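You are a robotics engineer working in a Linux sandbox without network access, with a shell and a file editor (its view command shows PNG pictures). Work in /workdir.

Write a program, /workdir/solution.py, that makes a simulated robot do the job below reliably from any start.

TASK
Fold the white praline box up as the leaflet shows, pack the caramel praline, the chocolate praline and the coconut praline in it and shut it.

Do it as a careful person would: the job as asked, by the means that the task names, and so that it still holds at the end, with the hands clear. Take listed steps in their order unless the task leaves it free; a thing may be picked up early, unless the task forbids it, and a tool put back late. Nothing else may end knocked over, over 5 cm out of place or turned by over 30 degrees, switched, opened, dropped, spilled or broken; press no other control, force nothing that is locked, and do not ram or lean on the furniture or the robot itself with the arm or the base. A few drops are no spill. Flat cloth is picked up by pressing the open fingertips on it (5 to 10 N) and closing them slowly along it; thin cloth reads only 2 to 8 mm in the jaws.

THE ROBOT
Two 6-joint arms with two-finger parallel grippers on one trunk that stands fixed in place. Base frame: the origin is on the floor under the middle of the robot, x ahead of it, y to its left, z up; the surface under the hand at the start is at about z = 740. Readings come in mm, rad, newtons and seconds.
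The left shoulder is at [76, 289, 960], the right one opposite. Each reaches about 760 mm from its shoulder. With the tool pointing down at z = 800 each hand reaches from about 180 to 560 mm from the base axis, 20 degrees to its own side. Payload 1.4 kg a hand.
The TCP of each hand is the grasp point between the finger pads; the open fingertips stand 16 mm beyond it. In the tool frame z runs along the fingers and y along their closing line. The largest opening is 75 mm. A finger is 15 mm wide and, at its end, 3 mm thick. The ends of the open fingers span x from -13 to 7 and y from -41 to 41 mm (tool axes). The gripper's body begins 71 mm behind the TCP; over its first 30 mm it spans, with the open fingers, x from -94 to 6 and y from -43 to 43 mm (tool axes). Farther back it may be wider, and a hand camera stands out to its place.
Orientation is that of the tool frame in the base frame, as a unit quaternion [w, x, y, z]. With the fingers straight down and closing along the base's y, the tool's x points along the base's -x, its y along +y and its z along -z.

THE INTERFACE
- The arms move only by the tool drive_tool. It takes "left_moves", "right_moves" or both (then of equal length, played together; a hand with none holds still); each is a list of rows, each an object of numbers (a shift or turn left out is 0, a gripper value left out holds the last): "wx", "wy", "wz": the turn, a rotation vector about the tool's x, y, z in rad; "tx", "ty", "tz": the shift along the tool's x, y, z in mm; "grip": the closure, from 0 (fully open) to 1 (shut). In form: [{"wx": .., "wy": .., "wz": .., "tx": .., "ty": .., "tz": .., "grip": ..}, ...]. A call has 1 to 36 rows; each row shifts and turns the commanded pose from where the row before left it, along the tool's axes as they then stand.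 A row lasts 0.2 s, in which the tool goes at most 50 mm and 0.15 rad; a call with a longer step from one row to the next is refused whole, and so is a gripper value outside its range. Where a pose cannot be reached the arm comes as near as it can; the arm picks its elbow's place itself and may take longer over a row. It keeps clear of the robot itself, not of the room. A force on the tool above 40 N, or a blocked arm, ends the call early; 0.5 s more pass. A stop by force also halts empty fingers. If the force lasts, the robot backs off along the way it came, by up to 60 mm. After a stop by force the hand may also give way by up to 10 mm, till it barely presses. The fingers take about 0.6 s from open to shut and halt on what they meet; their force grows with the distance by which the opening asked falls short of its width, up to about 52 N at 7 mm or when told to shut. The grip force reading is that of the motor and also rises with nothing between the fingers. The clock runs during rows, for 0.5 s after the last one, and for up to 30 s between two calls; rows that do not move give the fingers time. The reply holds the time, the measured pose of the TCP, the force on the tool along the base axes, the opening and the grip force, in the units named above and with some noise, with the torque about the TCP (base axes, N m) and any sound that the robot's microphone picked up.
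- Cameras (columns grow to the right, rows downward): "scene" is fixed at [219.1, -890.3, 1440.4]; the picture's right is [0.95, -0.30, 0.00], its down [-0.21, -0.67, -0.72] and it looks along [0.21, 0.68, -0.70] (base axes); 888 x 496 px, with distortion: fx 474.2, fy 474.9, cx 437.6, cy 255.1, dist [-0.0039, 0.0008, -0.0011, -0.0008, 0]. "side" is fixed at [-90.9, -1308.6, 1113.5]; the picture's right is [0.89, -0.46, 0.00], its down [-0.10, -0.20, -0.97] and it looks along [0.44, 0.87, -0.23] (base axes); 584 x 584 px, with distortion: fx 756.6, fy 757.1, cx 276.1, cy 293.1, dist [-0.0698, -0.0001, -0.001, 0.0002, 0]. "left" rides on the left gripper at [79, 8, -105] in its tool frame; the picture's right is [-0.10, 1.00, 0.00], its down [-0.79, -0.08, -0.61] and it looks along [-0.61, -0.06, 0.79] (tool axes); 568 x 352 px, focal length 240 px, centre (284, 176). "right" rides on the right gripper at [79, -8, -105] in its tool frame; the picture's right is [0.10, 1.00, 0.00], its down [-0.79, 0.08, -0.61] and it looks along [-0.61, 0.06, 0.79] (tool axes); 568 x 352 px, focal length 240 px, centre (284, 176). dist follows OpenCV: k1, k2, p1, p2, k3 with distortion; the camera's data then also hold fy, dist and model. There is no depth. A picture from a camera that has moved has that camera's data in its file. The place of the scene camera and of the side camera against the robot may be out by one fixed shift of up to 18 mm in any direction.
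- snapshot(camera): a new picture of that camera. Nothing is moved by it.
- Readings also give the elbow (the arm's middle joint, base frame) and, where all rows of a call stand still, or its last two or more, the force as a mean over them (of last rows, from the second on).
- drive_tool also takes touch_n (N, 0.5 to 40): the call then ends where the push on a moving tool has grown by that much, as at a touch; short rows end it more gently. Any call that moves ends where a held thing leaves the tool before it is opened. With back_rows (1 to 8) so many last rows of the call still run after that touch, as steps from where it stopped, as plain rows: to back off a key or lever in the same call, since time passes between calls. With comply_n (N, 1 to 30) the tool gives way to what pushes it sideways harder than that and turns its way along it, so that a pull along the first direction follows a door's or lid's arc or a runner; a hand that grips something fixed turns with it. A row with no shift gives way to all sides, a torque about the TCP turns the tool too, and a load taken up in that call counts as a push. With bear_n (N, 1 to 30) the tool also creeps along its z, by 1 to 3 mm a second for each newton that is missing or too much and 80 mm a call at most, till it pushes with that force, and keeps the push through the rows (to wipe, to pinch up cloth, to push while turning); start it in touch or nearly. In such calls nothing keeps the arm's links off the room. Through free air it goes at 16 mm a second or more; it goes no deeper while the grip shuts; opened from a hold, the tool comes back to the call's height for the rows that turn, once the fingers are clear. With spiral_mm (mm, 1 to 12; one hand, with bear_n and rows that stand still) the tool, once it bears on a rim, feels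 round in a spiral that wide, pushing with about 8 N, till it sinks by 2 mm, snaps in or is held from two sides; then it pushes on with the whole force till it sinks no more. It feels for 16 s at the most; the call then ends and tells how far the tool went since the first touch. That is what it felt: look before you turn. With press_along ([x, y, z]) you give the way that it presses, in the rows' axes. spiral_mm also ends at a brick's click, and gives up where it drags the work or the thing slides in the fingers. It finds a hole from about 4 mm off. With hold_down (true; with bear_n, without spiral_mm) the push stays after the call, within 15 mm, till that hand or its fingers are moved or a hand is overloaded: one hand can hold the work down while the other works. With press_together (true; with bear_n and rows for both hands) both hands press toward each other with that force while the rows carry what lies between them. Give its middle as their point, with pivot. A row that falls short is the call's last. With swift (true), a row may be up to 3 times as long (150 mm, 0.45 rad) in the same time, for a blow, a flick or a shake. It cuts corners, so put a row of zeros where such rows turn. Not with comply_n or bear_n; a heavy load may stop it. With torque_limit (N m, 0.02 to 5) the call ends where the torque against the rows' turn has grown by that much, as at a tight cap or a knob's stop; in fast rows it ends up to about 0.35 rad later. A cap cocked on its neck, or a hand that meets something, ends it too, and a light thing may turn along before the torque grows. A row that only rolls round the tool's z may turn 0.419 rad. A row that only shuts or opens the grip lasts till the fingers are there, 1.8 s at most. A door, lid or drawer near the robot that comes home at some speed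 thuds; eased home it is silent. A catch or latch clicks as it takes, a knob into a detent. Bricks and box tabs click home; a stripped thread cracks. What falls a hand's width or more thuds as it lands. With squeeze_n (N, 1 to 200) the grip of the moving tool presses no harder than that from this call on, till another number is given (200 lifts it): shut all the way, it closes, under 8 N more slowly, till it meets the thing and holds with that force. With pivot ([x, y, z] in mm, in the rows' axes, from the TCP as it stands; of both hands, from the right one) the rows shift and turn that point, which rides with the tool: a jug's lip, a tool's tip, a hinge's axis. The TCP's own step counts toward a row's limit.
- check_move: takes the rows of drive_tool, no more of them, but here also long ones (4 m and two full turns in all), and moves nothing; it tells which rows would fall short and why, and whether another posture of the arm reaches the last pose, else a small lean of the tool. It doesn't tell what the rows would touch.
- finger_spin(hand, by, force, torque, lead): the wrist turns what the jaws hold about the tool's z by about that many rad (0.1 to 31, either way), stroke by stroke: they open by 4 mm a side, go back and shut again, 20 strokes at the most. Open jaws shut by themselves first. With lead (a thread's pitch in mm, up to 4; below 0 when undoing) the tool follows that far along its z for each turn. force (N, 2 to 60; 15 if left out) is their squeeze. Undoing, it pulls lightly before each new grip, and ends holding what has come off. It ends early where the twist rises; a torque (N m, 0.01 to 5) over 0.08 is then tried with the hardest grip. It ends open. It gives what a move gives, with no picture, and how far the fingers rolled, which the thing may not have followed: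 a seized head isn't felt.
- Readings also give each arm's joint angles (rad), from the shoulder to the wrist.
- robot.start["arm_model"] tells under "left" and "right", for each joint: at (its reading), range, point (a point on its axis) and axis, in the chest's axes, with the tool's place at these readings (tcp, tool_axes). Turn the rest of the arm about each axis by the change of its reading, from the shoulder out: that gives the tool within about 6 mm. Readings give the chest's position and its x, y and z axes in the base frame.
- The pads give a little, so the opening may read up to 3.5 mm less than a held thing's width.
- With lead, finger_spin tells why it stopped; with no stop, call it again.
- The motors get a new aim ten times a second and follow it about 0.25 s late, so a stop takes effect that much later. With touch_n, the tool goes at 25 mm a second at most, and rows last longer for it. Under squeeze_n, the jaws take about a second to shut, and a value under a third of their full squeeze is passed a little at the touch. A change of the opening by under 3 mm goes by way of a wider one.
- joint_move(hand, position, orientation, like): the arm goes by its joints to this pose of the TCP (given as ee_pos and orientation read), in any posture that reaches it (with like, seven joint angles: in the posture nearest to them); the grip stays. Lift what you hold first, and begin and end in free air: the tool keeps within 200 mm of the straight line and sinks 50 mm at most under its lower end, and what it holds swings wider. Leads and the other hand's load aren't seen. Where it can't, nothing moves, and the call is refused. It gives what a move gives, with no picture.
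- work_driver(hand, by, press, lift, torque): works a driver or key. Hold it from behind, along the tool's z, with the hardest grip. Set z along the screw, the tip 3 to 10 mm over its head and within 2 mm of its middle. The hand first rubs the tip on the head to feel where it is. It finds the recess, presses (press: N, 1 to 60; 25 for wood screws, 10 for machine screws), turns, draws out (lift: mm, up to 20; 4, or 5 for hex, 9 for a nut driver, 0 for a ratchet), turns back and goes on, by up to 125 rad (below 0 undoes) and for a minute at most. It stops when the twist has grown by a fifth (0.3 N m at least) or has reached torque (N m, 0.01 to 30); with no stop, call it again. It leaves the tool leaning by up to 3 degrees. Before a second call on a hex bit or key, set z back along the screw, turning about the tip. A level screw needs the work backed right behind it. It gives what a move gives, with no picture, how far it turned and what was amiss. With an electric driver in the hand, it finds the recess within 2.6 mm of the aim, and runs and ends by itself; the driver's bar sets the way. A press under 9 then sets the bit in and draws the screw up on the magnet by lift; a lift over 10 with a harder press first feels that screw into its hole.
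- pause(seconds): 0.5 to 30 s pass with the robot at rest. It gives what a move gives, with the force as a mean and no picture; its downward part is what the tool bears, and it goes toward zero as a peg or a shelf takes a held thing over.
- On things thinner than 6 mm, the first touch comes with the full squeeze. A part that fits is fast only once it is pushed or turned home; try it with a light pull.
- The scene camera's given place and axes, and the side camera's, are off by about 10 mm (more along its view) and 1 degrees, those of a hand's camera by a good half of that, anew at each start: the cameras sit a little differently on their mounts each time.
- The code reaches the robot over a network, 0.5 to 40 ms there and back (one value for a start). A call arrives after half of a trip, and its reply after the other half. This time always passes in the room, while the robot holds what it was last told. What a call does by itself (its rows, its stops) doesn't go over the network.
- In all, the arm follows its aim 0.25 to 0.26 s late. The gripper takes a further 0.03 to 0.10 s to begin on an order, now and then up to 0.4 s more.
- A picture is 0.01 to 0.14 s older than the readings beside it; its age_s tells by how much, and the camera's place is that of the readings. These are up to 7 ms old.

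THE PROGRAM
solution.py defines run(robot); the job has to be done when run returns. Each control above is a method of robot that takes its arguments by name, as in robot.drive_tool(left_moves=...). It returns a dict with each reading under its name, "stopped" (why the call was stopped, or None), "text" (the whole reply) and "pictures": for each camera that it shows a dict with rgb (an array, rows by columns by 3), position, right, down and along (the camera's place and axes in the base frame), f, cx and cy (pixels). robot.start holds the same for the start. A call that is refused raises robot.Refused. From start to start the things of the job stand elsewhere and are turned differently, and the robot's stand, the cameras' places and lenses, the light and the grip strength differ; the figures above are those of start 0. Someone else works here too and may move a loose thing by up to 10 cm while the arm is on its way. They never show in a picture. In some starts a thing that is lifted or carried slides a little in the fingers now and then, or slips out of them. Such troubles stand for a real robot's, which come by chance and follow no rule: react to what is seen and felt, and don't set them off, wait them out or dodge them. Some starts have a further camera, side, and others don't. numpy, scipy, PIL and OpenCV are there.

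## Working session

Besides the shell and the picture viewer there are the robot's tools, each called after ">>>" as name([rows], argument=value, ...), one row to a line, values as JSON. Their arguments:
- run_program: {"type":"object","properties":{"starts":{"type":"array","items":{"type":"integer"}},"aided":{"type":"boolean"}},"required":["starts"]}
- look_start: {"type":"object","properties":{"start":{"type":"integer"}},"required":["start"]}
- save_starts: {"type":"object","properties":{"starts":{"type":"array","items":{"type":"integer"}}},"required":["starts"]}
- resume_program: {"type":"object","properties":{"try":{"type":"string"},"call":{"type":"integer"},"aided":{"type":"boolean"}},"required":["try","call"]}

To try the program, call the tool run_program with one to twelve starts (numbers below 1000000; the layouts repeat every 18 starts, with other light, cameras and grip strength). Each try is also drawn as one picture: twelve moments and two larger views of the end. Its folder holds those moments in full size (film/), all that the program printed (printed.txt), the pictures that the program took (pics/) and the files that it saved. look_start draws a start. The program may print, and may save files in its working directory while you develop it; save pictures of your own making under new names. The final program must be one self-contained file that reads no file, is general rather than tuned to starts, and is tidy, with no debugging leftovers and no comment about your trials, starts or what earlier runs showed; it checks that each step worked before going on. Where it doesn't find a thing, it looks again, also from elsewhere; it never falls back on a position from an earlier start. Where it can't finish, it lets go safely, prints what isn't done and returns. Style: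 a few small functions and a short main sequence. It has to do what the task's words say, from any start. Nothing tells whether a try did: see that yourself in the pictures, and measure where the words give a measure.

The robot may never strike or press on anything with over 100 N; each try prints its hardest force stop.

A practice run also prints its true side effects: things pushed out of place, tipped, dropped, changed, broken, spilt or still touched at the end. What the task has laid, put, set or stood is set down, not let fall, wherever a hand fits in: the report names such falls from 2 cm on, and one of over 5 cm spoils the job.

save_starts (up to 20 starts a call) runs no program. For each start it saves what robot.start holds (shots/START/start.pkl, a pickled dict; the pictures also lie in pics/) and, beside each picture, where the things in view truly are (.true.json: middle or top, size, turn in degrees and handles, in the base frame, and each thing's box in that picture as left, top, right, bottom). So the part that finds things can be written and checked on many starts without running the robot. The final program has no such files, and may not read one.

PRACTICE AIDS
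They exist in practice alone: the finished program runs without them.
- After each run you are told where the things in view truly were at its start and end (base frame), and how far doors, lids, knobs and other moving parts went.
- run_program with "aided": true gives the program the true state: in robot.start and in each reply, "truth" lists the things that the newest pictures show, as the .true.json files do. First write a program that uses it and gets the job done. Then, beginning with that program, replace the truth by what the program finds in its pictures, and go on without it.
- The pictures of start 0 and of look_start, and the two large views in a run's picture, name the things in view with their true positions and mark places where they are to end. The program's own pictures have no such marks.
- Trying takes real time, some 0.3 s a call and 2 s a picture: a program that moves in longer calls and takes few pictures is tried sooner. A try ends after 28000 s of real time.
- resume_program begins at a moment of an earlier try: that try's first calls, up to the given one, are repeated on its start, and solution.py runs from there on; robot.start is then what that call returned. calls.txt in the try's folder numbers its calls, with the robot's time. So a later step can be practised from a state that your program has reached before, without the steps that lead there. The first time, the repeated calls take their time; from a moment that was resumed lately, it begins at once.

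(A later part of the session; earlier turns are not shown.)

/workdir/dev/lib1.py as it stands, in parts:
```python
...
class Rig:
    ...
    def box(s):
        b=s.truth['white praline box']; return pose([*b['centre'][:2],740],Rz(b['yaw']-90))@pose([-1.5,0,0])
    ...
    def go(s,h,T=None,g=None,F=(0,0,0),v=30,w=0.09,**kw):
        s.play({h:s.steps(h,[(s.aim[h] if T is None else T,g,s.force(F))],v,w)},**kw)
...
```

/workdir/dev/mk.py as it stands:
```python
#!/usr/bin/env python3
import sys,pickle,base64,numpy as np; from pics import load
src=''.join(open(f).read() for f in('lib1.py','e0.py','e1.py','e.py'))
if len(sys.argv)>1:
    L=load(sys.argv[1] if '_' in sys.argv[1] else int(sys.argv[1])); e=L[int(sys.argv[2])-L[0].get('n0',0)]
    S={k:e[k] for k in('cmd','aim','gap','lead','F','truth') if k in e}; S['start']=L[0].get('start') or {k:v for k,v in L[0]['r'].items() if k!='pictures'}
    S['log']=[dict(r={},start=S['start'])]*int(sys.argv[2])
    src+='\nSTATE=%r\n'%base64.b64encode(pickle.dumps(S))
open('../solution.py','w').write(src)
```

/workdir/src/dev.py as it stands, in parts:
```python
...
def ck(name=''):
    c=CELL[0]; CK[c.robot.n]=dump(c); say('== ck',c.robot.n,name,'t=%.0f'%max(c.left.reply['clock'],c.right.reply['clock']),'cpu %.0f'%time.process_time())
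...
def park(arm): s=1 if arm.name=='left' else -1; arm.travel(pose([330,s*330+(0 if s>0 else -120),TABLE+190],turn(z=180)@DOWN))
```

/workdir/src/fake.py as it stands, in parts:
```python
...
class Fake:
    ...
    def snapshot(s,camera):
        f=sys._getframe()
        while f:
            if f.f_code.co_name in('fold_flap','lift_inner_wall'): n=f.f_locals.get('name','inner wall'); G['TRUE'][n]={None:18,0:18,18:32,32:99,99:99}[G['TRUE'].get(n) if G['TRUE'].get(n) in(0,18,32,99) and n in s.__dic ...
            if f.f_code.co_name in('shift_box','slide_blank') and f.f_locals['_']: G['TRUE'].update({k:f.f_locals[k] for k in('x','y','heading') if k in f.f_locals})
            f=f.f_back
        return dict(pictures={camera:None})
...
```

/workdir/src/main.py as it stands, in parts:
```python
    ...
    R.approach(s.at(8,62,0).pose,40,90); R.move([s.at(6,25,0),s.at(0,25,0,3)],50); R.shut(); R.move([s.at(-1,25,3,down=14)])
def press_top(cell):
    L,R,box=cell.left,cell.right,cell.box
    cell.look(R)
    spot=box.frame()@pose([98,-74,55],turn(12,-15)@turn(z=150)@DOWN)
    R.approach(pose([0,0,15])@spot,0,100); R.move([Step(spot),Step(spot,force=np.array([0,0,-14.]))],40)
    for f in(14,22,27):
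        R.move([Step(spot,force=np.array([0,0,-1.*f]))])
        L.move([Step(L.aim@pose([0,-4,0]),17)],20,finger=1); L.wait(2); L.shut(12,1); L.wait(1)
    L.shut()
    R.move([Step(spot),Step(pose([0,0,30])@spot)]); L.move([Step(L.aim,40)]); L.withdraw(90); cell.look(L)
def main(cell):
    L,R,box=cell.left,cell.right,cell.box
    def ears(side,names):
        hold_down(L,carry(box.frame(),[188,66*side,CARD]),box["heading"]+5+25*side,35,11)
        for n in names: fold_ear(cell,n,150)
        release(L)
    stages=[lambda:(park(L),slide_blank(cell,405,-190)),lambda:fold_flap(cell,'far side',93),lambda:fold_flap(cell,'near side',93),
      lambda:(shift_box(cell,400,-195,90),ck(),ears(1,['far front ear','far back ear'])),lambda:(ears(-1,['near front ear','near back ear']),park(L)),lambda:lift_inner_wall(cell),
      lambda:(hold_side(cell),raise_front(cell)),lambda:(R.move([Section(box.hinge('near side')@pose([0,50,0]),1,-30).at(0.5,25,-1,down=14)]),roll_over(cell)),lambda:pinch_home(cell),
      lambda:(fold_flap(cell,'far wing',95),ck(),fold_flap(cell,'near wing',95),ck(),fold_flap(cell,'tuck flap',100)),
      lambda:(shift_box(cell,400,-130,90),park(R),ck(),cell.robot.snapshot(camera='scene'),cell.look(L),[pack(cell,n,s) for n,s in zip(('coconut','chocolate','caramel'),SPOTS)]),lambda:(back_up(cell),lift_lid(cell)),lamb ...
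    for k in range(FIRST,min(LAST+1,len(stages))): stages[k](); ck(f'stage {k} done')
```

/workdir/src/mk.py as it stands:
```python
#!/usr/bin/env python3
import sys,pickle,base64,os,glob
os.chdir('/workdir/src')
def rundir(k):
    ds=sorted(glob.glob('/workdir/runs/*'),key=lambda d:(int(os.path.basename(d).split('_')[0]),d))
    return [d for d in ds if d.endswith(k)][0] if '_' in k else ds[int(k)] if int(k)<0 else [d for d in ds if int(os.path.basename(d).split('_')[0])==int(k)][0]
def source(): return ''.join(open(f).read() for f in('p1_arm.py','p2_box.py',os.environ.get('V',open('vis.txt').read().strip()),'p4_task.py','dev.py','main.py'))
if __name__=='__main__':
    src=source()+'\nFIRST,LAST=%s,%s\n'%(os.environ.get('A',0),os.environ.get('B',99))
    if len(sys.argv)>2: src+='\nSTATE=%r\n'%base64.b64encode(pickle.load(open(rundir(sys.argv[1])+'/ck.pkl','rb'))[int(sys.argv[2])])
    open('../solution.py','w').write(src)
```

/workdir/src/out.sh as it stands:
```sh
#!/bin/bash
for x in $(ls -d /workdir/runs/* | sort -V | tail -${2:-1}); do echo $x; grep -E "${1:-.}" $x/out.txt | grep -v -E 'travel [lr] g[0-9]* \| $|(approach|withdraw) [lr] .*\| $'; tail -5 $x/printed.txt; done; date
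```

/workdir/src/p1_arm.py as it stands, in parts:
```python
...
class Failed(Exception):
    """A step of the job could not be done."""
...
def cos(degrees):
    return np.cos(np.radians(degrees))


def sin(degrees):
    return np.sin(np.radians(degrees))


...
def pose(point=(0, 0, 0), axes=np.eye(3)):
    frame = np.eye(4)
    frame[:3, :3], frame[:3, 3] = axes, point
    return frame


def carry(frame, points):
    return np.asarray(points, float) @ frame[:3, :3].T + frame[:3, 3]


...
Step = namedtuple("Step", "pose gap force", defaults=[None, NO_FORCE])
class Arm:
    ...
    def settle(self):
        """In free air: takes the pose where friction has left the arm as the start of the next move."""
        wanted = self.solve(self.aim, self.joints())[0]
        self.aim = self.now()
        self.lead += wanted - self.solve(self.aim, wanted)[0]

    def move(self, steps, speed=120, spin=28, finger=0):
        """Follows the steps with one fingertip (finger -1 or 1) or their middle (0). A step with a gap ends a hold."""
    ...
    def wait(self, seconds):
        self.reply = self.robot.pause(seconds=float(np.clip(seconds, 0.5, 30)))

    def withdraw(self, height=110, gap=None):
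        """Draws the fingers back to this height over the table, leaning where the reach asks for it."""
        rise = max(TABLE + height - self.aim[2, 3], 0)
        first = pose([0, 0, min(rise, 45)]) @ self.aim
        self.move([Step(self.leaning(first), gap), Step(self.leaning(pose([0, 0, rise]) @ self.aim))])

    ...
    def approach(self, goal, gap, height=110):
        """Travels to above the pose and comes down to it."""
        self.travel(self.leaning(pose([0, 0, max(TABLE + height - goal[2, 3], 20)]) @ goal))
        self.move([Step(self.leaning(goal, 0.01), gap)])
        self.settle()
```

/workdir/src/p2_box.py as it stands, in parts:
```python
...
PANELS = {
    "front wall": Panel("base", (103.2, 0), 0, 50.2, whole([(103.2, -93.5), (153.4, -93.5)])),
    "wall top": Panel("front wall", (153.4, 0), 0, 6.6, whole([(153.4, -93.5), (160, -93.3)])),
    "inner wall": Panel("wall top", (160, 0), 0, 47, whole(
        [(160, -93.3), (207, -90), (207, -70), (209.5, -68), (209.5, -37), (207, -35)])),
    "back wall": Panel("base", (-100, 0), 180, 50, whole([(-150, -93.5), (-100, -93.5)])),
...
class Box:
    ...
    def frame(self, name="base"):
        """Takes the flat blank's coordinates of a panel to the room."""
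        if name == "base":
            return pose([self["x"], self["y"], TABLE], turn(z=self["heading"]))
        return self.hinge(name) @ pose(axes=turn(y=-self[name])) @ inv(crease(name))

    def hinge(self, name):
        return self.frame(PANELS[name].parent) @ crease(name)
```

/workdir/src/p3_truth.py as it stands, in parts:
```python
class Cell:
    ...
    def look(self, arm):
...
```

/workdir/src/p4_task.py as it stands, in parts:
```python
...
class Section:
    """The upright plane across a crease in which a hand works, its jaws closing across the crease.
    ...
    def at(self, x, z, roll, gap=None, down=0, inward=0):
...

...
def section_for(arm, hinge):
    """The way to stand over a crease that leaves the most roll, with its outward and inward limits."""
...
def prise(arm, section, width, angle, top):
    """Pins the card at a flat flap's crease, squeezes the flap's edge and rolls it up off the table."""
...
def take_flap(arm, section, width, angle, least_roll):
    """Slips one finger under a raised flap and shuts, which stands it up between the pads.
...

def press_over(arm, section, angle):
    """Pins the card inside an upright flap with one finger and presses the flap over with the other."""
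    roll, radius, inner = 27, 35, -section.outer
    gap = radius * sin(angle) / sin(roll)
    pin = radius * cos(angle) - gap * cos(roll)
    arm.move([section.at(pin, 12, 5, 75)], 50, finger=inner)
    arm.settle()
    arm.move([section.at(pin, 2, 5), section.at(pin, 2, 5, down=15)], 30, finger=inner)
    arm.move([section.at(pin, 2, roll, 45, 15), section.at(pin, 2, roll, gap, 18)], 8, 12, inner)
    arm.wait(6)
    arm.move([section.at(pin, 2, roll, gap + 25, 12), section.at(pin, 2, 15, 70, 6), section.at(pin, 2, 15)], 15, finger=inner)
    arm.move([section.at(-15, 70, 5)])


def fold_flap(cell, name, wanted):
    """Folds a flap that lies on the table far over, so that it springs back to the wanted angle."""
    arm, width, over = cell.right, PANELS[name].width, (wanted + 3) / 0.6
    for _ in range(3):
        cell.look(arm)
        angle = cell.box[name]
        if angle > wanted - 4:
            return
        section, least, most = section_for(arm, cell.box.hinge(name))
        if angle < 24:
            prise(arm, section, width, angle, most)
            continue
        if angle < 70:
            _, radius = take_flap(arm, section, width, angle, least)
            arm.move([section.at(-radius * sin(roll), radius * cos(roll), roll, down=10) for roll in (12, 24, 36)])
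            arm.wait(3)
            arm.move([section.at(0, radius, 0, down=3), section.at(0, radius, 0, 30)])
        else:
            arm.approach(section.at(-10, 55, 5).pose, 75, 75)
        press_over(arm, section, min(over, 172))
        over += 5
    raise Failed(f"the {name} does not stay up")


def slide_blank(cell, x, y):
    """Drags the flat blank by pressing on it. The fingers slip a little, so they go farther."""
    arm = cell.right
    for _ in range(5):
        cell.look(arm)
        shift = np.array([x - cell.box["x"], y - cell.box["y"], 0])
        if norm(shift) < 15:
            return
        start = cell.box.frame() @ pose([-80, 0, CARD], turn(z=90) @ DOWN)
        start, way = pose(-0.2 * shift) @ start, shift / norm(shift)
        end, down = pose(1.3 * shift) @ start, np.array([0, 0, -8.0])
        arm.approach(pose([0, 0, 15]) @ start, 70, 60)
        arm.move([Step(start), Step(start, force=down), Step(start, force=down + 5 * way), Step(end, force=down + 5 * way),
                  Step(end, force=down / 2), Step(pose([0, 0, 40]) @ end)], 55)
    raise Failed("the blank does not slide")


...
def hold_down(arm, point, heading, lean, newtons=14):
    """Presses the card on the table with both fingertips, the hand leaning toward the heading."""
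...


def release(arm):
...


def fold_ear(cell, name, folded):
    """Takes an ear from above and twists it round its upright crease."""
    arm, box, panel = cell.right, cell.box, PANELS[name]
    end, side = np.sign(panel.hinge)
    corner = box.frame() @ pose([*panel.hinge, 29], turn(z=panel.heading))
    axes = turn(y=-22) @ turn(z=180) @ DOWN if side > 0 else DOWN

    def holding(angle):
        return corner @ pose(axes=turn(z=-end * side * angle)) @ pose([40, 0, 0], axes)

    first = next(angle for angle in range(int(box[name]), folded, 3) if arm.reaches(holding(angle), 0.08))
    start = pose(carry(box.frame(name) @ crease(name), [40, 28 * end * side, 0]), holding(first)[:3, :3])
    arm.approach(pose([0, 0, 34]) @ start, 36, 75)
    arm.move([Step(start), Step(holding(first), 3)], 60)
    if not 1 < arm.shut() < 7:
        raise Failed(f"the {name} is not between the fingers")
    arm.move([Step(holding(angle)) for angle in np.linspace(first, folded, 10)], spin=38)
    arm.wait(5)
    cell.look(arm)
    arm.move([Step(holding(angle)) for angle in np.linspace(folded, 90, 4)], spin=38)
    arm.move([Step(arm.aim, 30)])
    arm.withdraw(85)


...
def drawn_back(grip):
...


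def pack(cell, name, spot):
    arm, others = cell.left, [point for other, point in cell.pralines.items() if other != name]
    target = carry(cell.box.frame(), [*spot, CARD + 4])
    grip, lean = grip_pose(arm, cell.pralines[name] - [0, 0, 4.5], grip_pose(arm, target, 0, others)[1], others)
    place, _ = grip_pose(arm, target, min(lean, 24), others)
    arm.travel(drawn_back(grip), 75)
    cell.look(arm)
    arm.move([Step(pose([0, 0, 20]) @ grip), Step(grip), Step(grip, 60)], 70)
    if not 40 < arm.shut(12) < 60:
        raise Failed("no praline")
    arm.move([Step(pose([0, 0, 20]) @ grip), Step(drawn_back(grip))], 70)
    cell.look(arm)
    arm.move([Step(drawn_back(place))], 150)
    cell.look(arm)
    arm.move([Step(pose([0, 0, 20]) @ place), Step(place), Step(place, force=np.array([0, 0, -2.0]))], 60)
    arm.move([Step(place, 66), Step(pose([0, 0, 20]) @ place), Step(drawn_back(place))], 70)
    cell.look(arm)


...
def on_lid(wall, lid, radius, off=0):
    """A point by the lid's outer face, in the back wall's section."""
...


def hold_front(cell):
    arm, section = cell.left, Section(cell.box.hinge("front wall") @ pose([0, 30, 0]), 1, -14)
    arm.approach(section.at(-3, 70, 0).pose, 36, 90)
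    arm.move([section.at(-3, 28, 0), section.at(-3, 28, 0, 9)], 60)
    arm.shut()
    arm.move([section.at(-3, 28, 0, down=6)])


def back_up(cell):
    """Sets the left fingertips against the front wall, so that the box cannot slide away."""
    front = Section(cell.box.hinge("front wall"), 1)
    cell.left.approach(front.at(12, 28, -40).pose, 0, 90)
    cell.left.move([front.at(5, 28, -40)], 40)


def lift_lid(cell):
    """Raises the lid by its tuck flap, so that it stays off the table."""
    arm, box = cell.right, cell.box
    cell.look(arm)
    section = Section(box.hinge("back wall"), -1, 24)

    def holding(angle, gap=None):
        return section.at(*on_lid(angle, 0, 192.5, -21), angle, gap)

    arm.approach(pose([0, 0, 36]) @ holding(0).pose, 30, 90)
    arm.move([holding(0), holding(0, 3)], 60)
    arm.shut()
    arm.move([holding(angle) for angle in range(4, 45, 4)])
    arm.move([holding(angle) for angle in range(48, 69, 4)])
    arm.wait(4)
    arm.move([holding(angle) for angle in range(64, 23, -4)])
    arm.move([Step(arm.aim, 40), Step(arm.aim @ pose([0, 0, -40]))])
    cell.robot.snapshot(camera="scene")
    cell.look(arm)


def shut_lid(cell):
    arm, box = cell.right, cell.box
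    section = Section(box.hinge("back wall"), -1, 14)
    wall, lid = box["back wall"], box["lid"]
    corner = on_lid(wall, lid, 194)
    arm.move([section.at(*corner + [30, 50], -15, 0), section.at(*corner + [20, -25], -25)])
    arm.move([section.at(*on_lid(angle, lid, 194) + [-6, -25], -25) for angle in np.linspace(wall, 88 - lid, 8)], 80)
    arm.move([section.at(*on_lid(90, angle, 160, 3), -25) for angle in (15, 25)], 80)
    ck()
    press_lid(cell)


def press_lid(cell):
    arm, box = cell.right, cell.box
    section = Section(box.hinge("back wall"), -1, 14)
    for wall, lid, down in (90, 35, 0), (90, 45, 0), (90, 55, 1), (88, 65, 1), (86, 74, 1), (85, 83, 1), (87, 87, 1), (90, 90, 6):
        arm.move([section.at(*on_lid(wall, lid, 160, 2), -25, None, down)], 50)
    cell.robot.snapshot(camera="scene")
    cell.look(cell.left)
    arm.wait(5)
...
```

```bash
cd /workdir/src && python3 - <<'E'
s=open('p4_task.py').read()
s=s.replace('''    def holding(angle, gap=None):
        return section.at(*on_lid(angle, 0, 192.5, -21), angle, gap)
''','''    def holding(angle, gap=None, over=0):
        return section.at(*on_lid(angle, 0, 192.5 - 21 * sin(over), -21 * cos(over)), angle + over, gap)
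''').replace("[holding(angle) for angle in range(64, 23, -4)]","[holding(angle, over=(64 - angle) / 2) for angle in range(64, 23, -4)]")
s=s.replace('''    front = Section(cell.box.hinge("front wall"), 1)
''','''    front = Section(cell.box.hinge("front wall"), 1)
    cell.left.withdraw(110)
''')
s=s.replace('''    arm.wait(5)
    cell.look(arm)
''','''    arm.wait(5)
    cell.look(arm)
''')
s=s.rstrip('\n')+'''
    cell.left.move([Step(cell.left.aim @ pose([0, 0, -80]))])
    arm.wait(10)
    cell.robot.snapshot(camera="scene")
'''
open('p4_task.py','w').write(s)
E
A=11 B=12 ./mk.py 56 348 && python3 fake.py
```

```text
== ck 364 stage 11 done t=24 cpu 1
== ck 367  t=36 cpu 1
== ck 385 stage 12 done t=67 cpu 1
== ck 385 end t=67 cpu 1
clearance {2: (7, 379, array([  0., -25.,   0.]), array([ 0., 25.,  0.]))}
```

>>> resume_program(try="056_start13", call=348, aided=true)

```text
start 13: the program ran to its end; ended at 782 s after 37 calls; force stops 0; side effects: treat box lid is still touched; picture: runs/057_start13/film.png
truly, at the start (base frame, mm): white praline box middle [404.0, -51.0, 741.0], turned 179.0 degrees; caramel praline middle [478.0, 294.0, 758.0], turned -86.0 degrees; white praline box inside top [404.0, -53.0, 743.0], turned 179.0 degrees; chocolate praline middle [398.0, 289.0, 758.0], turned -46.0 degrees; coconut praline middle [318.0, 283.0, 758.0], turned -6.0 degrees; white praline box right side middle [283.0, -50.0, 741.0], turned to 0.0 degrees (shut 90.0, open 0.0); praline board middle [398.0, 289.0, 745.0], turned 94.0 degrees; white praline box right front ear middle [284.0, 78.0, 741.0], turned to -0.0 degrees (shut 90.0, open 0.0); white praline box right back ear middle [281.0, -176.0, 741.0], turned to 0.0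 degrees (shut 90.0, open 0.0); white praline box inner wall middle [406.0, 132.0, 741.0], turned to 0.0 degrees (shut 90.0, open 0.0); white praline box front wall middle [405.0, 76.0, 741.0], turned to -0.0 degrees (shut 90.0, open 0.0); white praline box wall top middle [406.0, 104.0, 741.0], turned to -0.0 degrees (shut 90.0, open 0.0); white praline box back wall middle [403.0, -178.0, 741.0], turned to -0.0 degrees (shut 90.0, open 0.0); white praline box left side middle [526.0, -52.0, 741.0], turned to 0.0 degrees (shut 90.0, open 0.0); white praline box right lid wing middle [290.0, -301.0, 741.0], turned to 0.0 degrees (shut 90.0, open 0.0); white praline box left front ear middle [527.0, 75.0, 741.0], turned to -0.0 degrees (shut 90.0, open 0.0)
truly, at the end (base frame, mm): white praline box middle [401.0, -126.0, 741.0], turned -180.0 degrees; caramel praline middle [365.0, -85.0, 751.0], turned -117.0 degrees; white praline box inside top [401.0, -128.0, 743.0], turned -180.0 degrees; chocolate praline middle [435.0, -86.0, 751.0], turned -90.0 degrees; coconut praline middle [364.0, -161.0, 751.0], turned -58.0 degrees; white praline box lid flap middle [401.0, -41.0, 811.0], turned to 98.1 degrees (shut 90.0, open 0.0); white praline box lid middle [401.0, -136.0, 811.0], turned to 81.6 degrees (shut 90.0, open 0.0); white praline box wall top middle [401.0, -28.0, 792.0], turned to 79.2 degrees (shut 90.0, open 0.0); white praline box inner wall middle [401.0, -32.0, 768.0], turned to 99.9 degrees (shut 90.0, open 0.0); white praline box front wall middle [401.0, -25.0, 767.0], turned to 89.5 degrees (shut 90.0, open 0.0); white praline box right lid wing middle [310.0, -129.0, 793.0], turned to 91.5 degrees (shut 90.0, open 0.0); white praline box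 left lid wing middle [493.0, -129.0, 793.0], turned to 92.5 degrees (shut 90.0, open 0.0); white praline box right side middle [305.0, -126.0, 767.0], turned to 89.4 degrees (shut 90.0, open 0.0); white praline box left side middle [498.0, -126.0, 767.0], turned to 89.6 degrees (shut 90.0, open 0.0); white praline box back wall middle [401.0, -229.0, 767.0], turned to 86.4 degrees (shut 90.0, open 0.0); white praline box right back ear middle [333.0, -225.0, 767.0], turned to 89.3 degrees (shut 90.0, open 0.0)
truly, parts that move: white praline box right side turns from 90 (shut) to 0 (open) degrees: 0 at the start, 0 to 89.4 on the way, 89.4 at the end; white praline box right front ear turns from 90 (shut) to 0 (open) degrees: -0 at the start, -0 to 89.6 on the way, 89.6 at the end; white praline box right back ear turns from 90 (shut) to 0 (open) degrees: 0 at the start, 0 to 90.1 on the way, 89.3 at the end; white praline box inner wall turns from 90 (shut) to 0 (open) degrees: 0 at the start, 0 to 99.9 on the way, 99.9 at the end; white praline box front wall turns from 90 (shut) to 0 (open) degrees: -0 at the start, -0 to 89.5 on the way, 89.5 at the end; white praline box wall top turns from 90 (shut) to 0 (open) degrees: -0 at the start, -0 to 79.2 on the way, 79.2 at the end; white praline box back wall turns from 90 (shut) to 0 (open) degrees: -0 at the start, -0 to 90.5 on the way, 86.4 at the end; white praline box left side turns from 90 (shut) to 0 (open) degrees: 0 at the start, 0 to 89.7 on the way, 89.6 at the end
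```

```bash
cd /workdir/src && ./out.sh | sed -E 's/ (coc|cho|car)[-0-9,]+t[0-9]+//g'; ./pics.py -1 2 600 370-400
```

```text
/workdir/runs/057_start13
352 back_up l e -2,0,-1 F 3,7,2 g0 | 
356 lift_lid r e 1,2,-3 F 2,2,2 g3 | 400,-128 TF90
357 lift_lid/shut r e 2,2,-3 F 1,1,2 g2/58 | 
358 lift_lid r e -2,1,2 F -3,6,-1 g2/58 | t2 BW30 LID14 TF89
359 lift_lid r e -1,0,1 F -8,5,0 g2/58 | 401,-128 t1 BW56 LID13 TF88
360 pause 4.0 | BW57 LID12
361 lift_lid r e -1,2,-2 F 1,0,3 g2/58 | t0 BW24 LID0 TF110
362 lift_lid r e 0,1,0 F -1,-1,-3 g40 | BW20 LID-1 TF98
== ck 364 stage 11 done t=738 cpu 1
365 shut_lid r e 0,0,1 F 6,6,1 g0 | FB88
366 shut_lid r e -4,0,-4 F -2,-4,1 g0 | 402,-128 BW81 LID10
367 shut_lid r e -4,0,-3 F -3,0,2 g0 | BW90 LID23
== ck 367  t=748 cpu 1
368 shut_lid/press_lid r e -3,0,-4 F -1,-2,4 g0 | LID34
369 shut_lid/press_lid r e -3,0,-4 F -1,-1,2 g0 | LID44
370 shut_lid/press_lid r e -3,0,-4 F -1,-2,4 g0 | LID55
371 shut_lid/press_lid r e -2,1,-4 F -2,-2,5 g0 | LID63
372 shut_lid/press_lid r e -2,0,-3 F 0,0,4 g0 | LID70
373 shut_lid/press_lid r e -2,1,-3 F 0,0,3 g0 | LID79
374 shut_lid/press_lid r e -3,1,-3 F -1,-1,3 g0 | LID85
375 shut_lid/press_lid r e -9,4,-5 F -4,1,11 g0 | 401,-128 LID92 TF102
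376 snaps  | NB90
378 pause 5.0 | FG92
379 press_lid/release r e -7,4,-4 F -5,4,5 g0 | 
380 release/withdraw r e -4,-1,-3 F -1,-2,-2 g0 | NB89 BW86 LID82 TF98
383 shut_lid/press_lid l e 1,3,-2 F -3,-8,-3 g0 | 
== ck 385 stage 12 done t=782 cpu 1
== ck 385 end t=782 cpu 1
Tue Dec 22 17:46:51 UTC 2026
```

View /workdir/view/a.png

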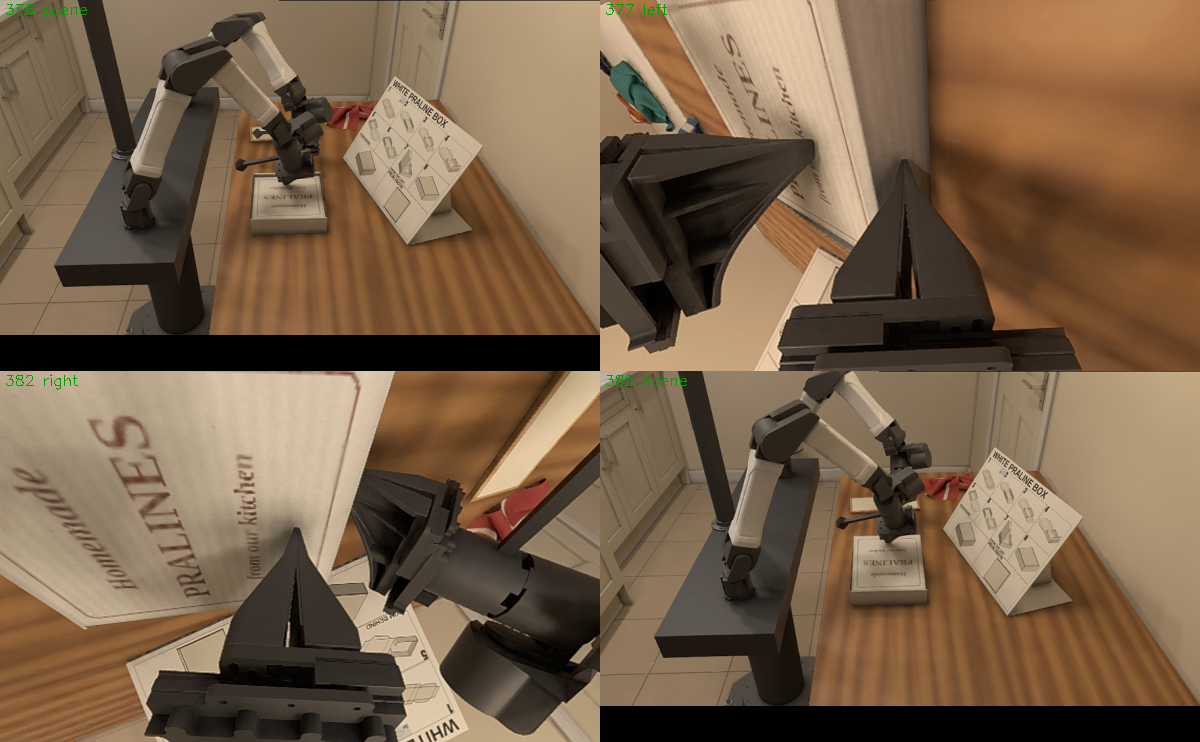

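```bash
cd /workdir/src && python3 - <<'E'
s=open('p4_task.py').read()
a=s.index('def hold_front'); b=s.index('def back_up'); s=s[:a]+s[b:]
a=s.index('def lift_lid')
s=s[:a]+'''def lift_lid(cell):
    """Raises the lid by its tuck flap, so that it stays off the table."""
    arm, box = cell.right, cell.box
    cell.look(arm)
    section = Section(box.hinge("back wall"), -1, 24)

    def holding(angle):
        return section.at(*on_lid(angle, 0, 192.5, -radius), angle)

    _, radius = take_flap(arm, Section(box.hinge("tuck flap") @ pose([0, 0, 2]), -1, 24), PANELS["tuck flap"].width, box["tuck flap"], -12)
    radius += 2
    arm.move([holding(angle) for angle in range(0, 69, 4)])
    arm.wait(4)
    arm.move([holding(angle) for angle in range(64, 23, -4)])
    arm.move([Step(arm.aim, 70), Step(arm.aim @ pose([0, 0, -45]))])
    cell.look(arm)


def swing_lid(cell):
    """Pushes the raised lid over from behind till its wings are between the sides."""
    arm, box = cell.right, cell.box
    section = Section(box.hinge("back wall"), -1, 14)
    wall, lid = box["back wall"], box["lid"]
    corner = on_lid(wall, lid, 194)
    arm.move([section.at(*corner + [45, 60], -15, 0), section.at(*corner + [30, -25], -25)])
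    arm.move([section.at(*on_lid(angle, lid, 194) + [-6, -25], -25) for angle in np.linspace(wall, 88 - lid, 8)], 80)
    ck()
    arm.move([section.at(*on_lid(90, angle, radius, 3), roll) for angle, radius, roll in (
        (10, 160, -25), (20, 145, -25), (30, 130, -28), (40, 115, -31), (50, 105, -34), (60, 100, -37), (68, 100, -40))], 70)


def tuck_in(cell):
    """One left finger holds the lid down while the other folds the tuck flap in behind the front wall."""
    arm, box = cell.left, cell.box
    front, back = Section(box.hinge("front wall"), 1), Section(box.hinge("back wall"), -1, 14)

    def touches(rise, tuck):
        corner = np.array([-205 + 192.5 * cos(rise), 50 + 192.5 * sin(rise)])
        return [corner + length * np.array([cos(angle), sin(angle)]) + 2 * np.array([-sin(angle), cos(angle)])
                for length, angle in ((-17, rise), (28, rise - tuck))]

    def fork(rise, tuck, push=0):
        on_top, on_flap = touches(rise, tuck)
        x, z = on_flap - on_top
        return front.at(*on_top, np.degrees(np.arctan2(z, x)), np.hypot(x, z), 0, push)

    free = box["tuck flap"]
    arm.move([front.at(50, 40, -40), front.at(50, 120, -30), front.at(-15, 160, -21, 42)])
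    arm.move([fork(17, free)], 50, finger=-1)
    cell.look(arm)
    cell.right.move([back.at(-85, 120, -40), back.at(25, 85, -35), back.at(18, 36, -30)])
    cell.right.move([back.at(4, 36, -30, inward=1.5)], 30)
    ck()
    cell.look(arm)
    arm.move([fork(17, tuck, push) for tuck, push in zip(np.linspace(free, 104, 4), (2, 3, 4, 4))], 20, 15, -1)
    cell.look(arm)
    arm.move([fork(9, 100, 4)], 25, 15, -1)
    cell.look(arm)
    arm.move([front.at(*touches(8, 90)[0], -30, 65)], 25, finger=-1)
    arm.move([front.at(*touches(0, 90)[0], -20, down=2), front.at(*touches(-1, 90)[0], -20, down=6)], 25, finger=-1)
    arm.wait(5)
    cell.look(arm)
    arm.move([Step(arm.aim)])
    arm.withdraw(170)
    cell.right.move([back.at(30, 45, -30)])
    cell.right.withdraw(170)
    arm.wait(10)
    cell.look(arm)
    cell.robot.snapshot(camera="scene")
'''
s=s.replace("    for _ in range(3):\n        cell.look(arm)\n        angle","    for _ in range(8):\n        cell.look(arm)\n        angle")
s=s.replace('''            arm.move([section.at(-radius * sin(roll), radius * cos(roll), roll, down=10) for roll in (12, 24, 36)])
            arm.wait(3)
            arm.move([section.at(0, radius, 0, down=3), section.at(0, radius, 0, 30)])
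''','''            arm.move([section.at(-radius * sin(roll), radius * cos(roll), roll, down=10)
                      for roll in np.linspace(0, min(over - 88, 36), 4)])
            arm.wait(3)
            arm.move([section.at(0, radius, 0, down=3), section.at(0, radius, 0, 30 if over > 125 else 70)])
            if over <= 125:
                arm.withdraw(75)
                continue
''')
s=s.replace("Step(drawn_back(place))], 70)\n","Step(drawn_back(place))], 70)\n    arm.withdraw(120)\n")
open('p4_task.py','w').write(s)
s=open('main.py').read()
a=s.index('def press_top'); b=s.index('def main'); s=s[:a]+'''def seat(cell):
    L,R,box=cell.left,cell.right,cell.box
    cell.look(R); hold_down(R,carry(box.frame(),[96,0,53]),box['heading'],0,30); R.wait(3); cell.look(R); release(R); cell.look(R)
'''+s[b:]
s=s.replace("lambda:(fold_flap(cell,'far wing'","lambda:(R.move([Step(R.aim),Step(R.aim,30)]),R.withdraw(100),park(L),seat(cell),ck(),fold_flap(cell,'far wing'").replace("flap',100)","flap',56)").replace("lambda:shut_lid(cell)]","lambda:swing_lid(cell),lambda:tuck_in(cell)]")
open('main.py','w').write(s)
E
A=9 B=13 ./mk.py 47 189 && python3 fake.py
```

```text
== ck 201  t=17 cpu 1
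== ck 224  t=65 cpu 2
== ck 247  t=113 cpu 3
== ck 265 stage 9 done t=143 cpu 3
== ck 276  t=157 cpu 3
== ck 317 stage 10 done t=207 cpu 5
== ck 332 stage 11 done t=232 cpu 5
== ck 334  t=241 cpu 5
== ck 335 stage 12 done t=245 cpu 5
== ck 340  t=253 cpu 5
== ck 356 stage 13 done t=279 cpu 5
== ck 356 end t=279 cpu 5
clearance {0: (52, 191, array([ -34.,  -55., -120.]), array([-94., -55., -90.])), 8: (86, 335, array([  0., -25.,   0.]), array([ 0., 25.,  0.])), 9: (54, 337, array([  0., -25.,   0.]), array([ 0., 25.,  0.]))}
```

>>> resume_program(try="047_start13", call=189, aided=true)

```text
start 13: the program ran to its end; ended at 542 s after 62 calls; force stops 1, the hardest at 40 N; side effects: none; picture: runs/058_start13/film.png
truly, at the start (base frame, mm): white praline box middle [404.0, -51.0, 741.0], turned 179.0 degrees; caramel praline middle [478.0, 294.0, 758.0], turned -86.0 degrees; white praline box inside top [404.0, -53.0, 743.0], turned 179.0 degrees; chocolate praline middle [398.0, 289.0, 758.0], turned -46.0 degrees; coconut praline middle [318.0, 283.0, 758.0], turned -6.0 degrees; white praline box right side middle [283.0, -50.0, 741.0], turned to 0.0 degrees (shut 90.0, open 0.0); praline board middle [398.0, 289.0, 745.0], turned 94.0 degrees; white praline box right front ear middle [284.0, 78.0, 741.0], turned to -0.0 degrees (shut 90.0, open 0.0); white praline box right back ear middle [281.0, -176.0, 741.0], turned to 0.0 degrees (shut 90.0, open 0.0); white praline box inner wall middle [406.0, 132.0, 741.0], turned to 0.0 degrees (shut 90.0, open 0.0); white praline box front wall middle [405.0, 76.0, 741.0], turned to -0.0 degrees (shut 90.0, open 0.0); white praline box wall top middle [406.0, 104.0, 741.0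], turned to -0.0 degrees (shut 90.0, open 0.0); white praline box back wall middle [403.0, -178.0, 741.0], turned to -0.0 degrees (shut 90.0, open 0.0); white praline box left side middle [526.0, -52.0, 741.0], turned to 0.0 degrees (shut 90.0, open 0.0); white praline box right lid wing middle [290.0, -301.0, 741.0], turned to 0.0 degrees (shut 90.0, open 0.0); white praline box left front ear middle [527.0, 75.0, 741.0], turned to -0.0 degrees (shut 90.0, open 0.0)
truly, at the end (base frame, mm): white praline box middle [396.0, -194.0, 742.0], turned 177.0 degrees; caramel praline middle [478.0, 294.0, 758.0], turned -86.0 degrees; white praline box inside top [396.0, -196.0, 743.0], turned 177.0 degrees; chocolate praline middle [398.0, 289.0, 758.0], turned -46.0 degrees; coconut praline middle [318.0, 283.0, 758.0], turned -6.0 degrees; white praline box right lid wing middle [271.0, -439.0, 748.0], turned to 20.2 degrees (shut 90.0, open 0.0); white praline box lid middle [382.0, -442.0, 741.0], turned to 0.0 degrees (shut 90.0, open 0.0); white praline box lid flap middle [375.0, -559.0, 742.0], turned to 0.3 degrees (shut 90.0, open 0.0); white praline box right back ear middle [322.0, -290.0, 767.0], turned to 87.2 degrees (shut 90.0, open 0.0); white praline box back wall middle [389.0, -321.0, 742.0], turned to -0.1 degrees (shut 90.0, open 0.0); white praline box left lid wing middle [472.0, -451.0, 761.0], turned to 94.7 degrees (shut 90.0, open 0.0); praline board middle [398.0, 289.0, 745.0], turned 94.0 degrees; white praline box left back ear middle [459.0, -297.0, 767.0], turned to 87.1 degrees (shut 90.0, open 0.0); white praline box right side middle [299.0, -189.0, 767.0], turned to 89.3 degrees (shut 90.0, open 0.0); white praline box left side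 middle [493.0, -200.0, 767.0], turned to 89.8 degrees (shut 90.0, open 0.0); white praline box right front ear middle [334.0, -92.0, 767.0], turned to 89.6 degrees (shut 90.0, open 0.0)
truly, parts that move: white praline box right side turns from 90 (shut) to 0 (open) degrees: 0 at the start, 0 to 89.4 on the way, 89.3 at the end; white praline box right front ear turns from 90 (shut) to 0 (open) degrees: -0 at the start, -0 to 90.3 on the way, 89.6 at the end; white praline box right back ear turns from 90 (shut) to 0 (open) degrees: 0 at the start, 0 to 87.4 on the way, 87.2 at the end; white praline box inner wall turns from 90 (shut) to 0 (open) degrees: 0 at the start, 0 to 100 on the way, 88.1 at the end; white praline box front wall turns from 90 (shut) to 0 (open) degrees: -0 at the start, -0 to 90.5 on the way, 89.4 at the end; white praline box wall top turns from 90 (shut) to 0 (open) degrees: -0 at the start, -0 to 91.3 on the way, 91.2 at the end; white praline box back wall turns from 90 (shut) to 0 (open) degrees: -0 at the start, -0.3 to 0.1 on the way, -0.1 at the end; white praline box left side turns from 90 (shut) to 0 (open) degrees: 0 at the start, 0 to 89.8 on the way, 89.8 at the end
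```

```bash
cd /workdir/src && cat > out.sh <<'E'
#!/bin/bash
for x in $(ls -d /workdir/runs/* | sort -V | tail -${2:-1}); do echo $x; grep -E "${1:-.}" $x/out.txt | sed -E '/pack|fetch|set_in/!s/ (coc|cho|car)[-0-9,]+t[0-9]+//g' | grep -v -E 'travel [lr] g[0-9]* \| *$|(approach|withdraw) [lr] .*\| *$|^[0-9]+ (pause|snaps) [0-9.]* \| *$'; tail -5 $x/printed.txt; done; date
E
./out.sh | grep -v pack
```

```text
/workdir/runs/058_start13
190  r e 2,-1,1 F -1,-2,-2 g30 | 
196 seat/hold_down r e -5,5,-9 F -1,2,30 g36 | WT91 IW88
199 seat/release r e -2,0,-1 F -1,1,3 g36 | 
200 release/withdraw r e -1,-1,0 F 1,-1,-1 g36 | 404,-199 FW89
== ck 201  t=428 cpu 1
203 approach/travel r g36 | TF0
205 fold_flap/prise r e 1,-1,-2 F 1,5,23 g45 | 405,-199
206 prise/shut r e 1,-3,-3 F 1,4,21 g40/14 | 
207 fold_flap/prise r e 1,1,-1 F 1,4,18 g38/12 | FG46
208 fold_flap/prise r e 1,1,2 F 2,7,0 g55 | FG19
212 fold_flap/prise r e 1,0,-3 F 2,9,21 g42 | FG20
213 prise/shut r e 1,-2,-3 F 1,4,22 g37/15 | FG21
214 fold_flap/prise r e 1,3,-1 F 2,6,21 g36/14 | FG68
215 fold_flap/prise r e 0,0,1 F 0,-1,-1 g52 | 405,-200 FG33
219 fold_flap/take_flap r e 0,2,-1 F 0,6,2 g38 | 
220 fold_flap/take_flap r e -2,-1,-4 F -1,-8,4 g4 | 404,-199 FG76
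221 take_flap/shut r e -1,-1,-4 F 0,-9,4 g4/11 | 
222 fold_flap r e 2,4,-6 F 1,-2,7 g2/58 | 400,-198 FG126
224 fold_flap r e 1,3,-3 F 0,2,0 g30 | FG71
225 fold_flap/press_ove r e 1,2,-3 F -2,-6,-2 g75 | 
226 fold_flap/press_ove r e 2,3,-3 F 1,2,18 g75 | 
227 fold_flap/press_ove r e 4,-2,-2 F 1,-3,13 g23 | 399,-196 h88 FG139
229 fold_flap/press_ove r e 2,-3,1 F 1,4,2 g70 | 398,-196 FG82
230 fold_flap/press_ove r e 0,0,1 F 2,10,0 g70 | 
234 fold_flap/press_ove r e -1,3,-2 F 0,1,2 g75 | 
235 fold_flap/press_ove r e 2,3,-3 F 0,2,18 g75 | 
236 fold_flap/press_ove r e 4,0,-2 F 0,-3,13 g16 | 398,-195 h87 FG160
238 fold_flap/press_ove r e 1,-1,1 F 1,7,2 g70 | 397,-195 FG95
239 fold_flap/press_ove r e 0,0,-1 F 1,5,0 g70 | 
== ck 240  t=517 cpu 3
244 fold_flap/prise r e 2,3,1 F -1,-2,20 g46 | 396,-195
245 prise/shut r e 3,5,1 F -1,-2,20 g40/13 | NW1
246 fold_flap/prise r e 1,0,-2 F 1,1,15 g38/11 | NW46
247 fold_flap/prise r e 1,-1,-1 F -3,-7,-2 g56 | NW19
251 fold_flap/prise r e 3,1,3 F 0,0,0 g42 | NW20 stopped in row 15 (right hand): the force on the tool passed its limit at 40 N (the readings are from after the stop); the commanded pose is now the measured one
EXC <run_path>.Stopped: the right arm was stopped: stopped in row 15 (right hand): the force on the tool passed its limit at 40 N (the readings are from after the stop); the commanded pose is now the measured one ['run:772', 'main:801', '<lambda>:799', 'fold_flap:420', 'prise:366', 'move:203', 'drive:219']
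== ck 251 end t=542 cpu 3
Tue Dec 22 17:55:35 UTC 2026
```

```bash
cd /workdir/src && python3 - <<'E'
s=open('p4_task.py').read()
a=s.index('def press_over'); b=s.index('def slide_blank')
s=s[:a]+'''def bend_flap(arm, section, radius, roll):
    """Leans a held flap inward and lets it go."""
    arm.move([section.at(-radius * sin(angle), radius * cos(angle), angle, down=10) for angle in np.linspace(0, roll, 4)])
    arm.wait(4)
    arm.move([section.at(0, radius, 0, down=3), section.at(0, radius, 0, 60)])
    arm.withdraw(75)


def press_over(arm, section, angle):
    """Pins the card inside an upright flap with one finger and presses the flap over with the other."""
    roll, radius, inner = 27, 35, -section.outer
    gap = radius * sin(angle) / sin(roll)
    pin = radius * cos(angle) - gap * cos(roll)
    arm.approach(section.at(pin + 40, 55, 5).pose, 75, 75)
    arm.move([section.at(pin, 12, 5)], 50, finger=inner)
    arm.settle()
    arm.move([section.at(pin, 2, 5), section.at(pin, 2, 5, down=15)], 30, finger=inner)
    arm.move([section.at(pin, 2, roll, 45, 15), section.at(pin, 2, roll, gap, 18)], 8, 12, inner)
    arm.wait(6)
    arm.move([section.at(pin, 2, roll, gap + 25, 12), section.at(pin, 2, 15, 70, 6), section.at(pin, 2, 15)], 15, finger=inner)
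    arm.move([section.at(-15, 70, 5)])


def fold_flap(cell, name, wanted):
    """Folds a flap that lies on the table far over, so that it springs back to the wanted angle."""
    arm, width, over = cell.right, PANELS[name].width, (wanted + 4) / 0.6
    for _ in range(10):
        cell.look(arm)
        angle = cell.box[name]
        if angle > wanted - 4:
            return
        section, least, most = section_for(arm, cell.box.hinge(name))
        try:
            if angle < 24:
                prise(arm, section, width, angle, most)
            elif angle < 67:
                bend_flap(arm, section, take_flap(arm, section, width, angle, least)[1], min(over - 90, 36))
            else:
                press_over(arm, section, min(over, 172))
                over += 5
        except Stopped:
            arm.withdraw(75, min(arm.gap + 15, 75))
    raise Failed(f"the {name} does not stay up")


'''+s[b:]
open('p4_task.py','w').write(s)
s=open('main.py').read()
s=s.replace("R.move([Step(R.aim),Step(R.aim,30)]),R.withdraw(100),park(L),seat(cell),ck(),","")
open('main.py','w').write(s)
E
A=9 B=13 ./mk.py 58 240 && python3 fake.py | tail -3
```

```text
== ck 385 stage 13 done t=234 cpu 5
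== ck 385 end t=234 cpu 5
clearance {7: (86, 364, array([  0., -25.,   0.]), array([ 0., 25.,  0.])), 8: (54, 366, array([  0., -25.,   0.]), array([ 0., 25.,  0.]))}
```

>>> resume_program(try="058_start13", call=240, aided=true)

```text
start 13: the program ran to its end; ended at 804 s after 160 calls; force stops 0; side effects: treat box flap is still touched; picture: runs/059_start13/film.png
truly, at the start (base frame, mm): white praline box middle [404.0, -51.0, 741.0], turned 179.0 degrees; caramel praline middle [478.0, 294.0, 758.0], turned -86.0 degrees; white praline box inside top [404.0, -53.0, 743.0], turned 179.0 degrees; chocolate praline middle [398.0, 289.0, 758.0], turned -46.0 degrees; coconut praline middle [318.0, 283.0, 758.0], turned -6.0 degrees; white praline box right side middle [283.0, -50.0, 741.0], turned to 0.0 degrees (shut 90.0, open 0.0); praline board middle [398.0, 289.0, 745.0], turned 94.0 degrees; white praline box right front ear middle [284.0, 78.0, 741.0], turned to -0.0 degrees (shut 90.0, open 0.0); white praline box right back ear middle [281.0, -176.0, 741.0], turned to 0.0 degrees (shut 90.0, open 0.0); white praline box inner wall middle [406.0, 132.0, 741.0], turned to 0.0 degrees (shut 90.0, open 0.0); white praline box front wall middle [405.0, 76.0, 741.0], turned to -0.0 degrees (shut 90.0, open 0.0); white praline box wall top middle [406.0, 104.0, 741.0], turned to -0.0 degrees (shut 90.0, open 0.0); white praline box back wall middle [403.0, -178.0, 741.0], turned to -0.0 degrees (shut 90.0, open 0.0); white praline box left side middle [526.0, -52.0, 741.0], turned to 0.0 degrees (shut 90.0, open 0.0); white praline box right lid wing middle [290.0, -301.0, 741.0], turned to 0.0 degrees (shut 90.0, open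 0.0); white praline box left front ear middle [527.0, 75.0, 741.0], turned to -0.0 degrees (shut 90.0, open 0.0)
truly, at the end (base frame, mm): white praline box middle [382.0, -265.0, 765.0], turned -167.0 degrees; caramel praline middle [339.0, -224.0, 783.0], turned -79.0 degrees; white praline box inside top [383.0, -266.0, 766.0], turned -167.0 degrees; chocolate praline middle [408.0, -210.0, 766.0], turned -76.0 degrees; coconut praline middle [360.0, -305.0, 783.0], turned -47.0 degrees; white praline box lid flap middle [417.0, -252.0, 910.0], turned to -88.5 degrees (shut 90.0, open 0.0); white praline box lid middle [415.0, -323.0, 841.0], turned to 115.9 degrees (shut 90.0, open 0.0); white praline box right lid wing middle [325.0, -330.0, 849.0], turned to 100.6 degrees (shut 90.0, open 0.0); white praline box left lid wing middle [492.0, -292.0, 806.0], turned to 100.1 degrees (shut 90.0, open 0.0); white praline box wall top middle [372.0, -166.0, 814.0], turned to 79.0 degrees (shut 90.0, open 0.0); white praline box right side middle [296.0, -284.0, 813.0], turned to 88.5 degrees (shut 90.0, open 0.0); white praline box inner wall middle [367.0, -171.0, 791.0], turned to 100.0 degrees (shut 90.0, open 0.0); white praline box right back ear middle [317.0, -352.0, 812.0], turned to 168.7 degrees (shut 90.0, open 0.0); white praline box front wall middle [365.0, -164.0, 789.0], turned to 89.6 degrees (shut 90.0, open 0.0); white praline box left side middle [480.0, -242.0, 766.0], turned to 88.6 degrees (shut 90.0, open 0.0); white praline box left back ear middle [491.0, -312.0, 767.0], turned to 169.2 degrees (shut 90.0, open 0.0)
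truly, parts that move: white praline box right side turns from 90 (shut) to 0 (open) degrees: 0 at the start, 0 to 89.4 on the way, 88.5 at the end; white praline box right front ear turns from 90 (shut) to 0 (open) degrees: -0 at the start, -0 to 90.3 on the way, 89.6 at the end; white praline box right back ear turns from 90 (shut) to 0 (open) degrees: 0 at the start, 0 to 172 on the way, 168.7 at the end; white praline box inner wall turns from 90 (shut) to 0 (open) degrees: 0 at the start, 0 to 100 on the way, 100 at the end; white praline box front wall turns from 90 (shut) to 0 (open) degrees: -0 at the start, -0 to 90.5 on the way, 89.6 at the end; white praline box wall top turns from 90 (shut) to 0 (open) degrees: -0 at the start, -0 to 91.3 on the way, 79 at the end; white praline box back wall turns from 90 (shut) to 0 (open) degrees: -0 at the start, -0.3 to 0.2 on the way, -0 at the end; white praline box left side turns from 90 (shut) to 0 (open) degrees: 0 at the start, 0 to 89.8 on the way, 88.6 at the end
```

```bash
cd /workdir/src && ./out.sh | grep -v -E 'pack|prise'
```

```text
/workdir/runs/059_start13
== ck 241  t=517 cpu 1
259 fold_flap/take_flap r e 3,3,-1 F 0,2,6 g35 | 
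260 fold_flap/take_flap r e 3,2,-1 F -1,3,2 g5 | 396,-195 NW64
261 take_flap/shut r e 3,2,-1 F -1,2,1 g5/12 | 
262 fold_flap/bend_flap r e 2,-2,-6 F 3,7,8 g2/58 | 397,-195 NW126
264 fold_flap/bend_flap r e 2,0,-1 F -1,-3,-2 g60 | 395,-196 NW72
269 fold_flap/press_ove r e 2,3,-2 F 2,2,3 g75 | 
270 fold_flap/press_ove r e 0,2,-1 F 1,1,18 g75 | 
271 fold_flap/press_ove r e 0,10,-1 F 0,6,16 g20 | 394,-196 NW154
273 fold_flap/press_ove r e 1,10,2 F 1,2,2 g70 | 395,-195 NW91 FG94
274 fold_flap/press_ove r e 2,1,0 F -2,-3,-2 g70 | 
278 fold_flap/press_ove r e 1,1,-1 F -1,1,4 g75 | 
279 fold_flap/press_ove r e 0,4,-1 F 0,0,19 g75 | 
280 fold_flap/press_ove r e 1,10,-2 F -3,-2,15 g13 | 394,-196 NW160
282 fold_flap/press_ove r e 3,8,2 F -3,-5,-1 g70 | 395,-195 NW96
283 fold_flap/press_ove r e 3,2,-1 F -3,-4,-4 g70 | 
== ck 284  t=610 cpu 3
302 fold_flap/take_flap r e 4,-1,-1 F -5,-4,0 g35 | 
303 fold_flap/take_flap r e 3,-1,-6 F -9,-8,3 g3 | 393,-190 TF71
304 take_flap/shut r e 3,-1,-6 F -6,-4,4 g3/15 | 
305 fold_flap/bend_flap r e 2,-1,1 F -3,-6,10 g3/15 | TF99
306 pause 4.0 | TF100
307 fold_flap/bend_flap r e 0,2,-3 F 3,3,0 g60 | 393,-187 TF56
== ck 309 stage 9 done t=662 cpu 4
313 shift_box/take_flap r e -1,1,-1 F 0,6,2 g16 | 
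314 shift_box/take_flap r e -2,2,-3 F 0,4,8 g2 | 392,-187
315 take_flap/shut r e -2,2,-3 F 0,2,8 g2/58 | 
316 shift_box r e 3,2,0 F -1,5,1 g2/58 | 399,-128 h90
317 shift_box r e 2,2,-1 F 0,-3,1 g40 | 
== ck 320  t=675 cpu 4
== ck 361 stage 10 done t=727 cpu 6
365 back_up l e -3,0,0 F 4,9,3 g0 | 
369 lift_lid/take_flap r e 3,1,-1 F -1,-1,3 g27 | 
370 lift_lid/take_flap r e -1,1,-6 F -4,-3,4 g3 | 399,-130 TF78
371 take_flap/shut r e -1,1,-6 F -4,-4,2 g3/22 | 
372 lift_lid r e 1,0,0 F -7,4,0 g3/22 | 402,-128 LID18 TF86
374 lift_lid r e -1,0,-1 F 2,4,2 g3/23 | 401,-128 LID6 TF89
375 lift_lid r e 0,1,1 F -1,0,-5 g70 | LID4 TF56
== ck 376 stage 11 done t=752 cpu 6
377 swing_lid r e -11,-6,34 F 3,7,14 g2 | 407,-159 h91 LID0 TF66
378 swing_lid r e -5,-9,4 F -2,-1,1 g2 | 419,-119 LID92 TF-35
== ck 378  t=762 cpu 6
379 swing_lid r e -1,-27,29 F 0,2,7 g2 | 427,-154 h111 t9 FS89 WT90 IW89 LID127 NW114 FG114 TF-117
== ck 379 stage 12 done t=765 cpu 6
380 tuck_in l e 1,0,-1 F 11,7,-3 g42 | h110 NB172
381 tuck_in l e 1,0,-2 F 0,-2,2 g42 | 
383 tuck_in r e 15,-49,68 F -2,6,20 g3 | 453,-239 h112 t3 WT86 IW93 NW117 FG117 TF-118
384 tuck_in r e 13,-48,64 F -4,3,15 g2 | 459,-230 h110 t1 NS88 FS88 FW90 WT83 IW96 NW118 FG118 TF-116
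== ck 384  t=774 cpu 7
386 tuck_in l e -9,8,4 F -2,-2,0 g32 | 459,-229 WT80 IW99 LID126 NW120 FG120
387 snaps  | FB172 IW100
388 tuck_in l e -8,7,7 F -1,-1,2 g32 | WT79 NW121 FG121 TF-117
390 tuck_in l e 0,-1,0 F 8,7,1 g65 | LID125
391 tuck_in l e 16,1,-23 F -1,0,2 g65 | 460,-229 NW122 FG122
392 pause 5.0 | LID124
394 tuck_in l e 10,1,-19 F -7,-6,-3 g65 | 
395 tuck_in/withdraw l e 3,-3,-5 F 3,3,-5 g65 | LID123
396 tuck_in r e 12,-48,51 F 7,4,7 g2 | 462,-259 t0 TF-115
397 tuck_in/withdraw r e 0,-11,6 F 1,0,-3 g2 | 382,-266 h103 t14 NB169 FB169 LID116 NW101 FG100 TF-89
398 pause 10.0 | FS89 TF-88
== ck 400 stage 13 done t=804 cpu 7
== ck 400 end t=804 cpu 7
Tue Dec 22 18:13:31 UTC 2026
```

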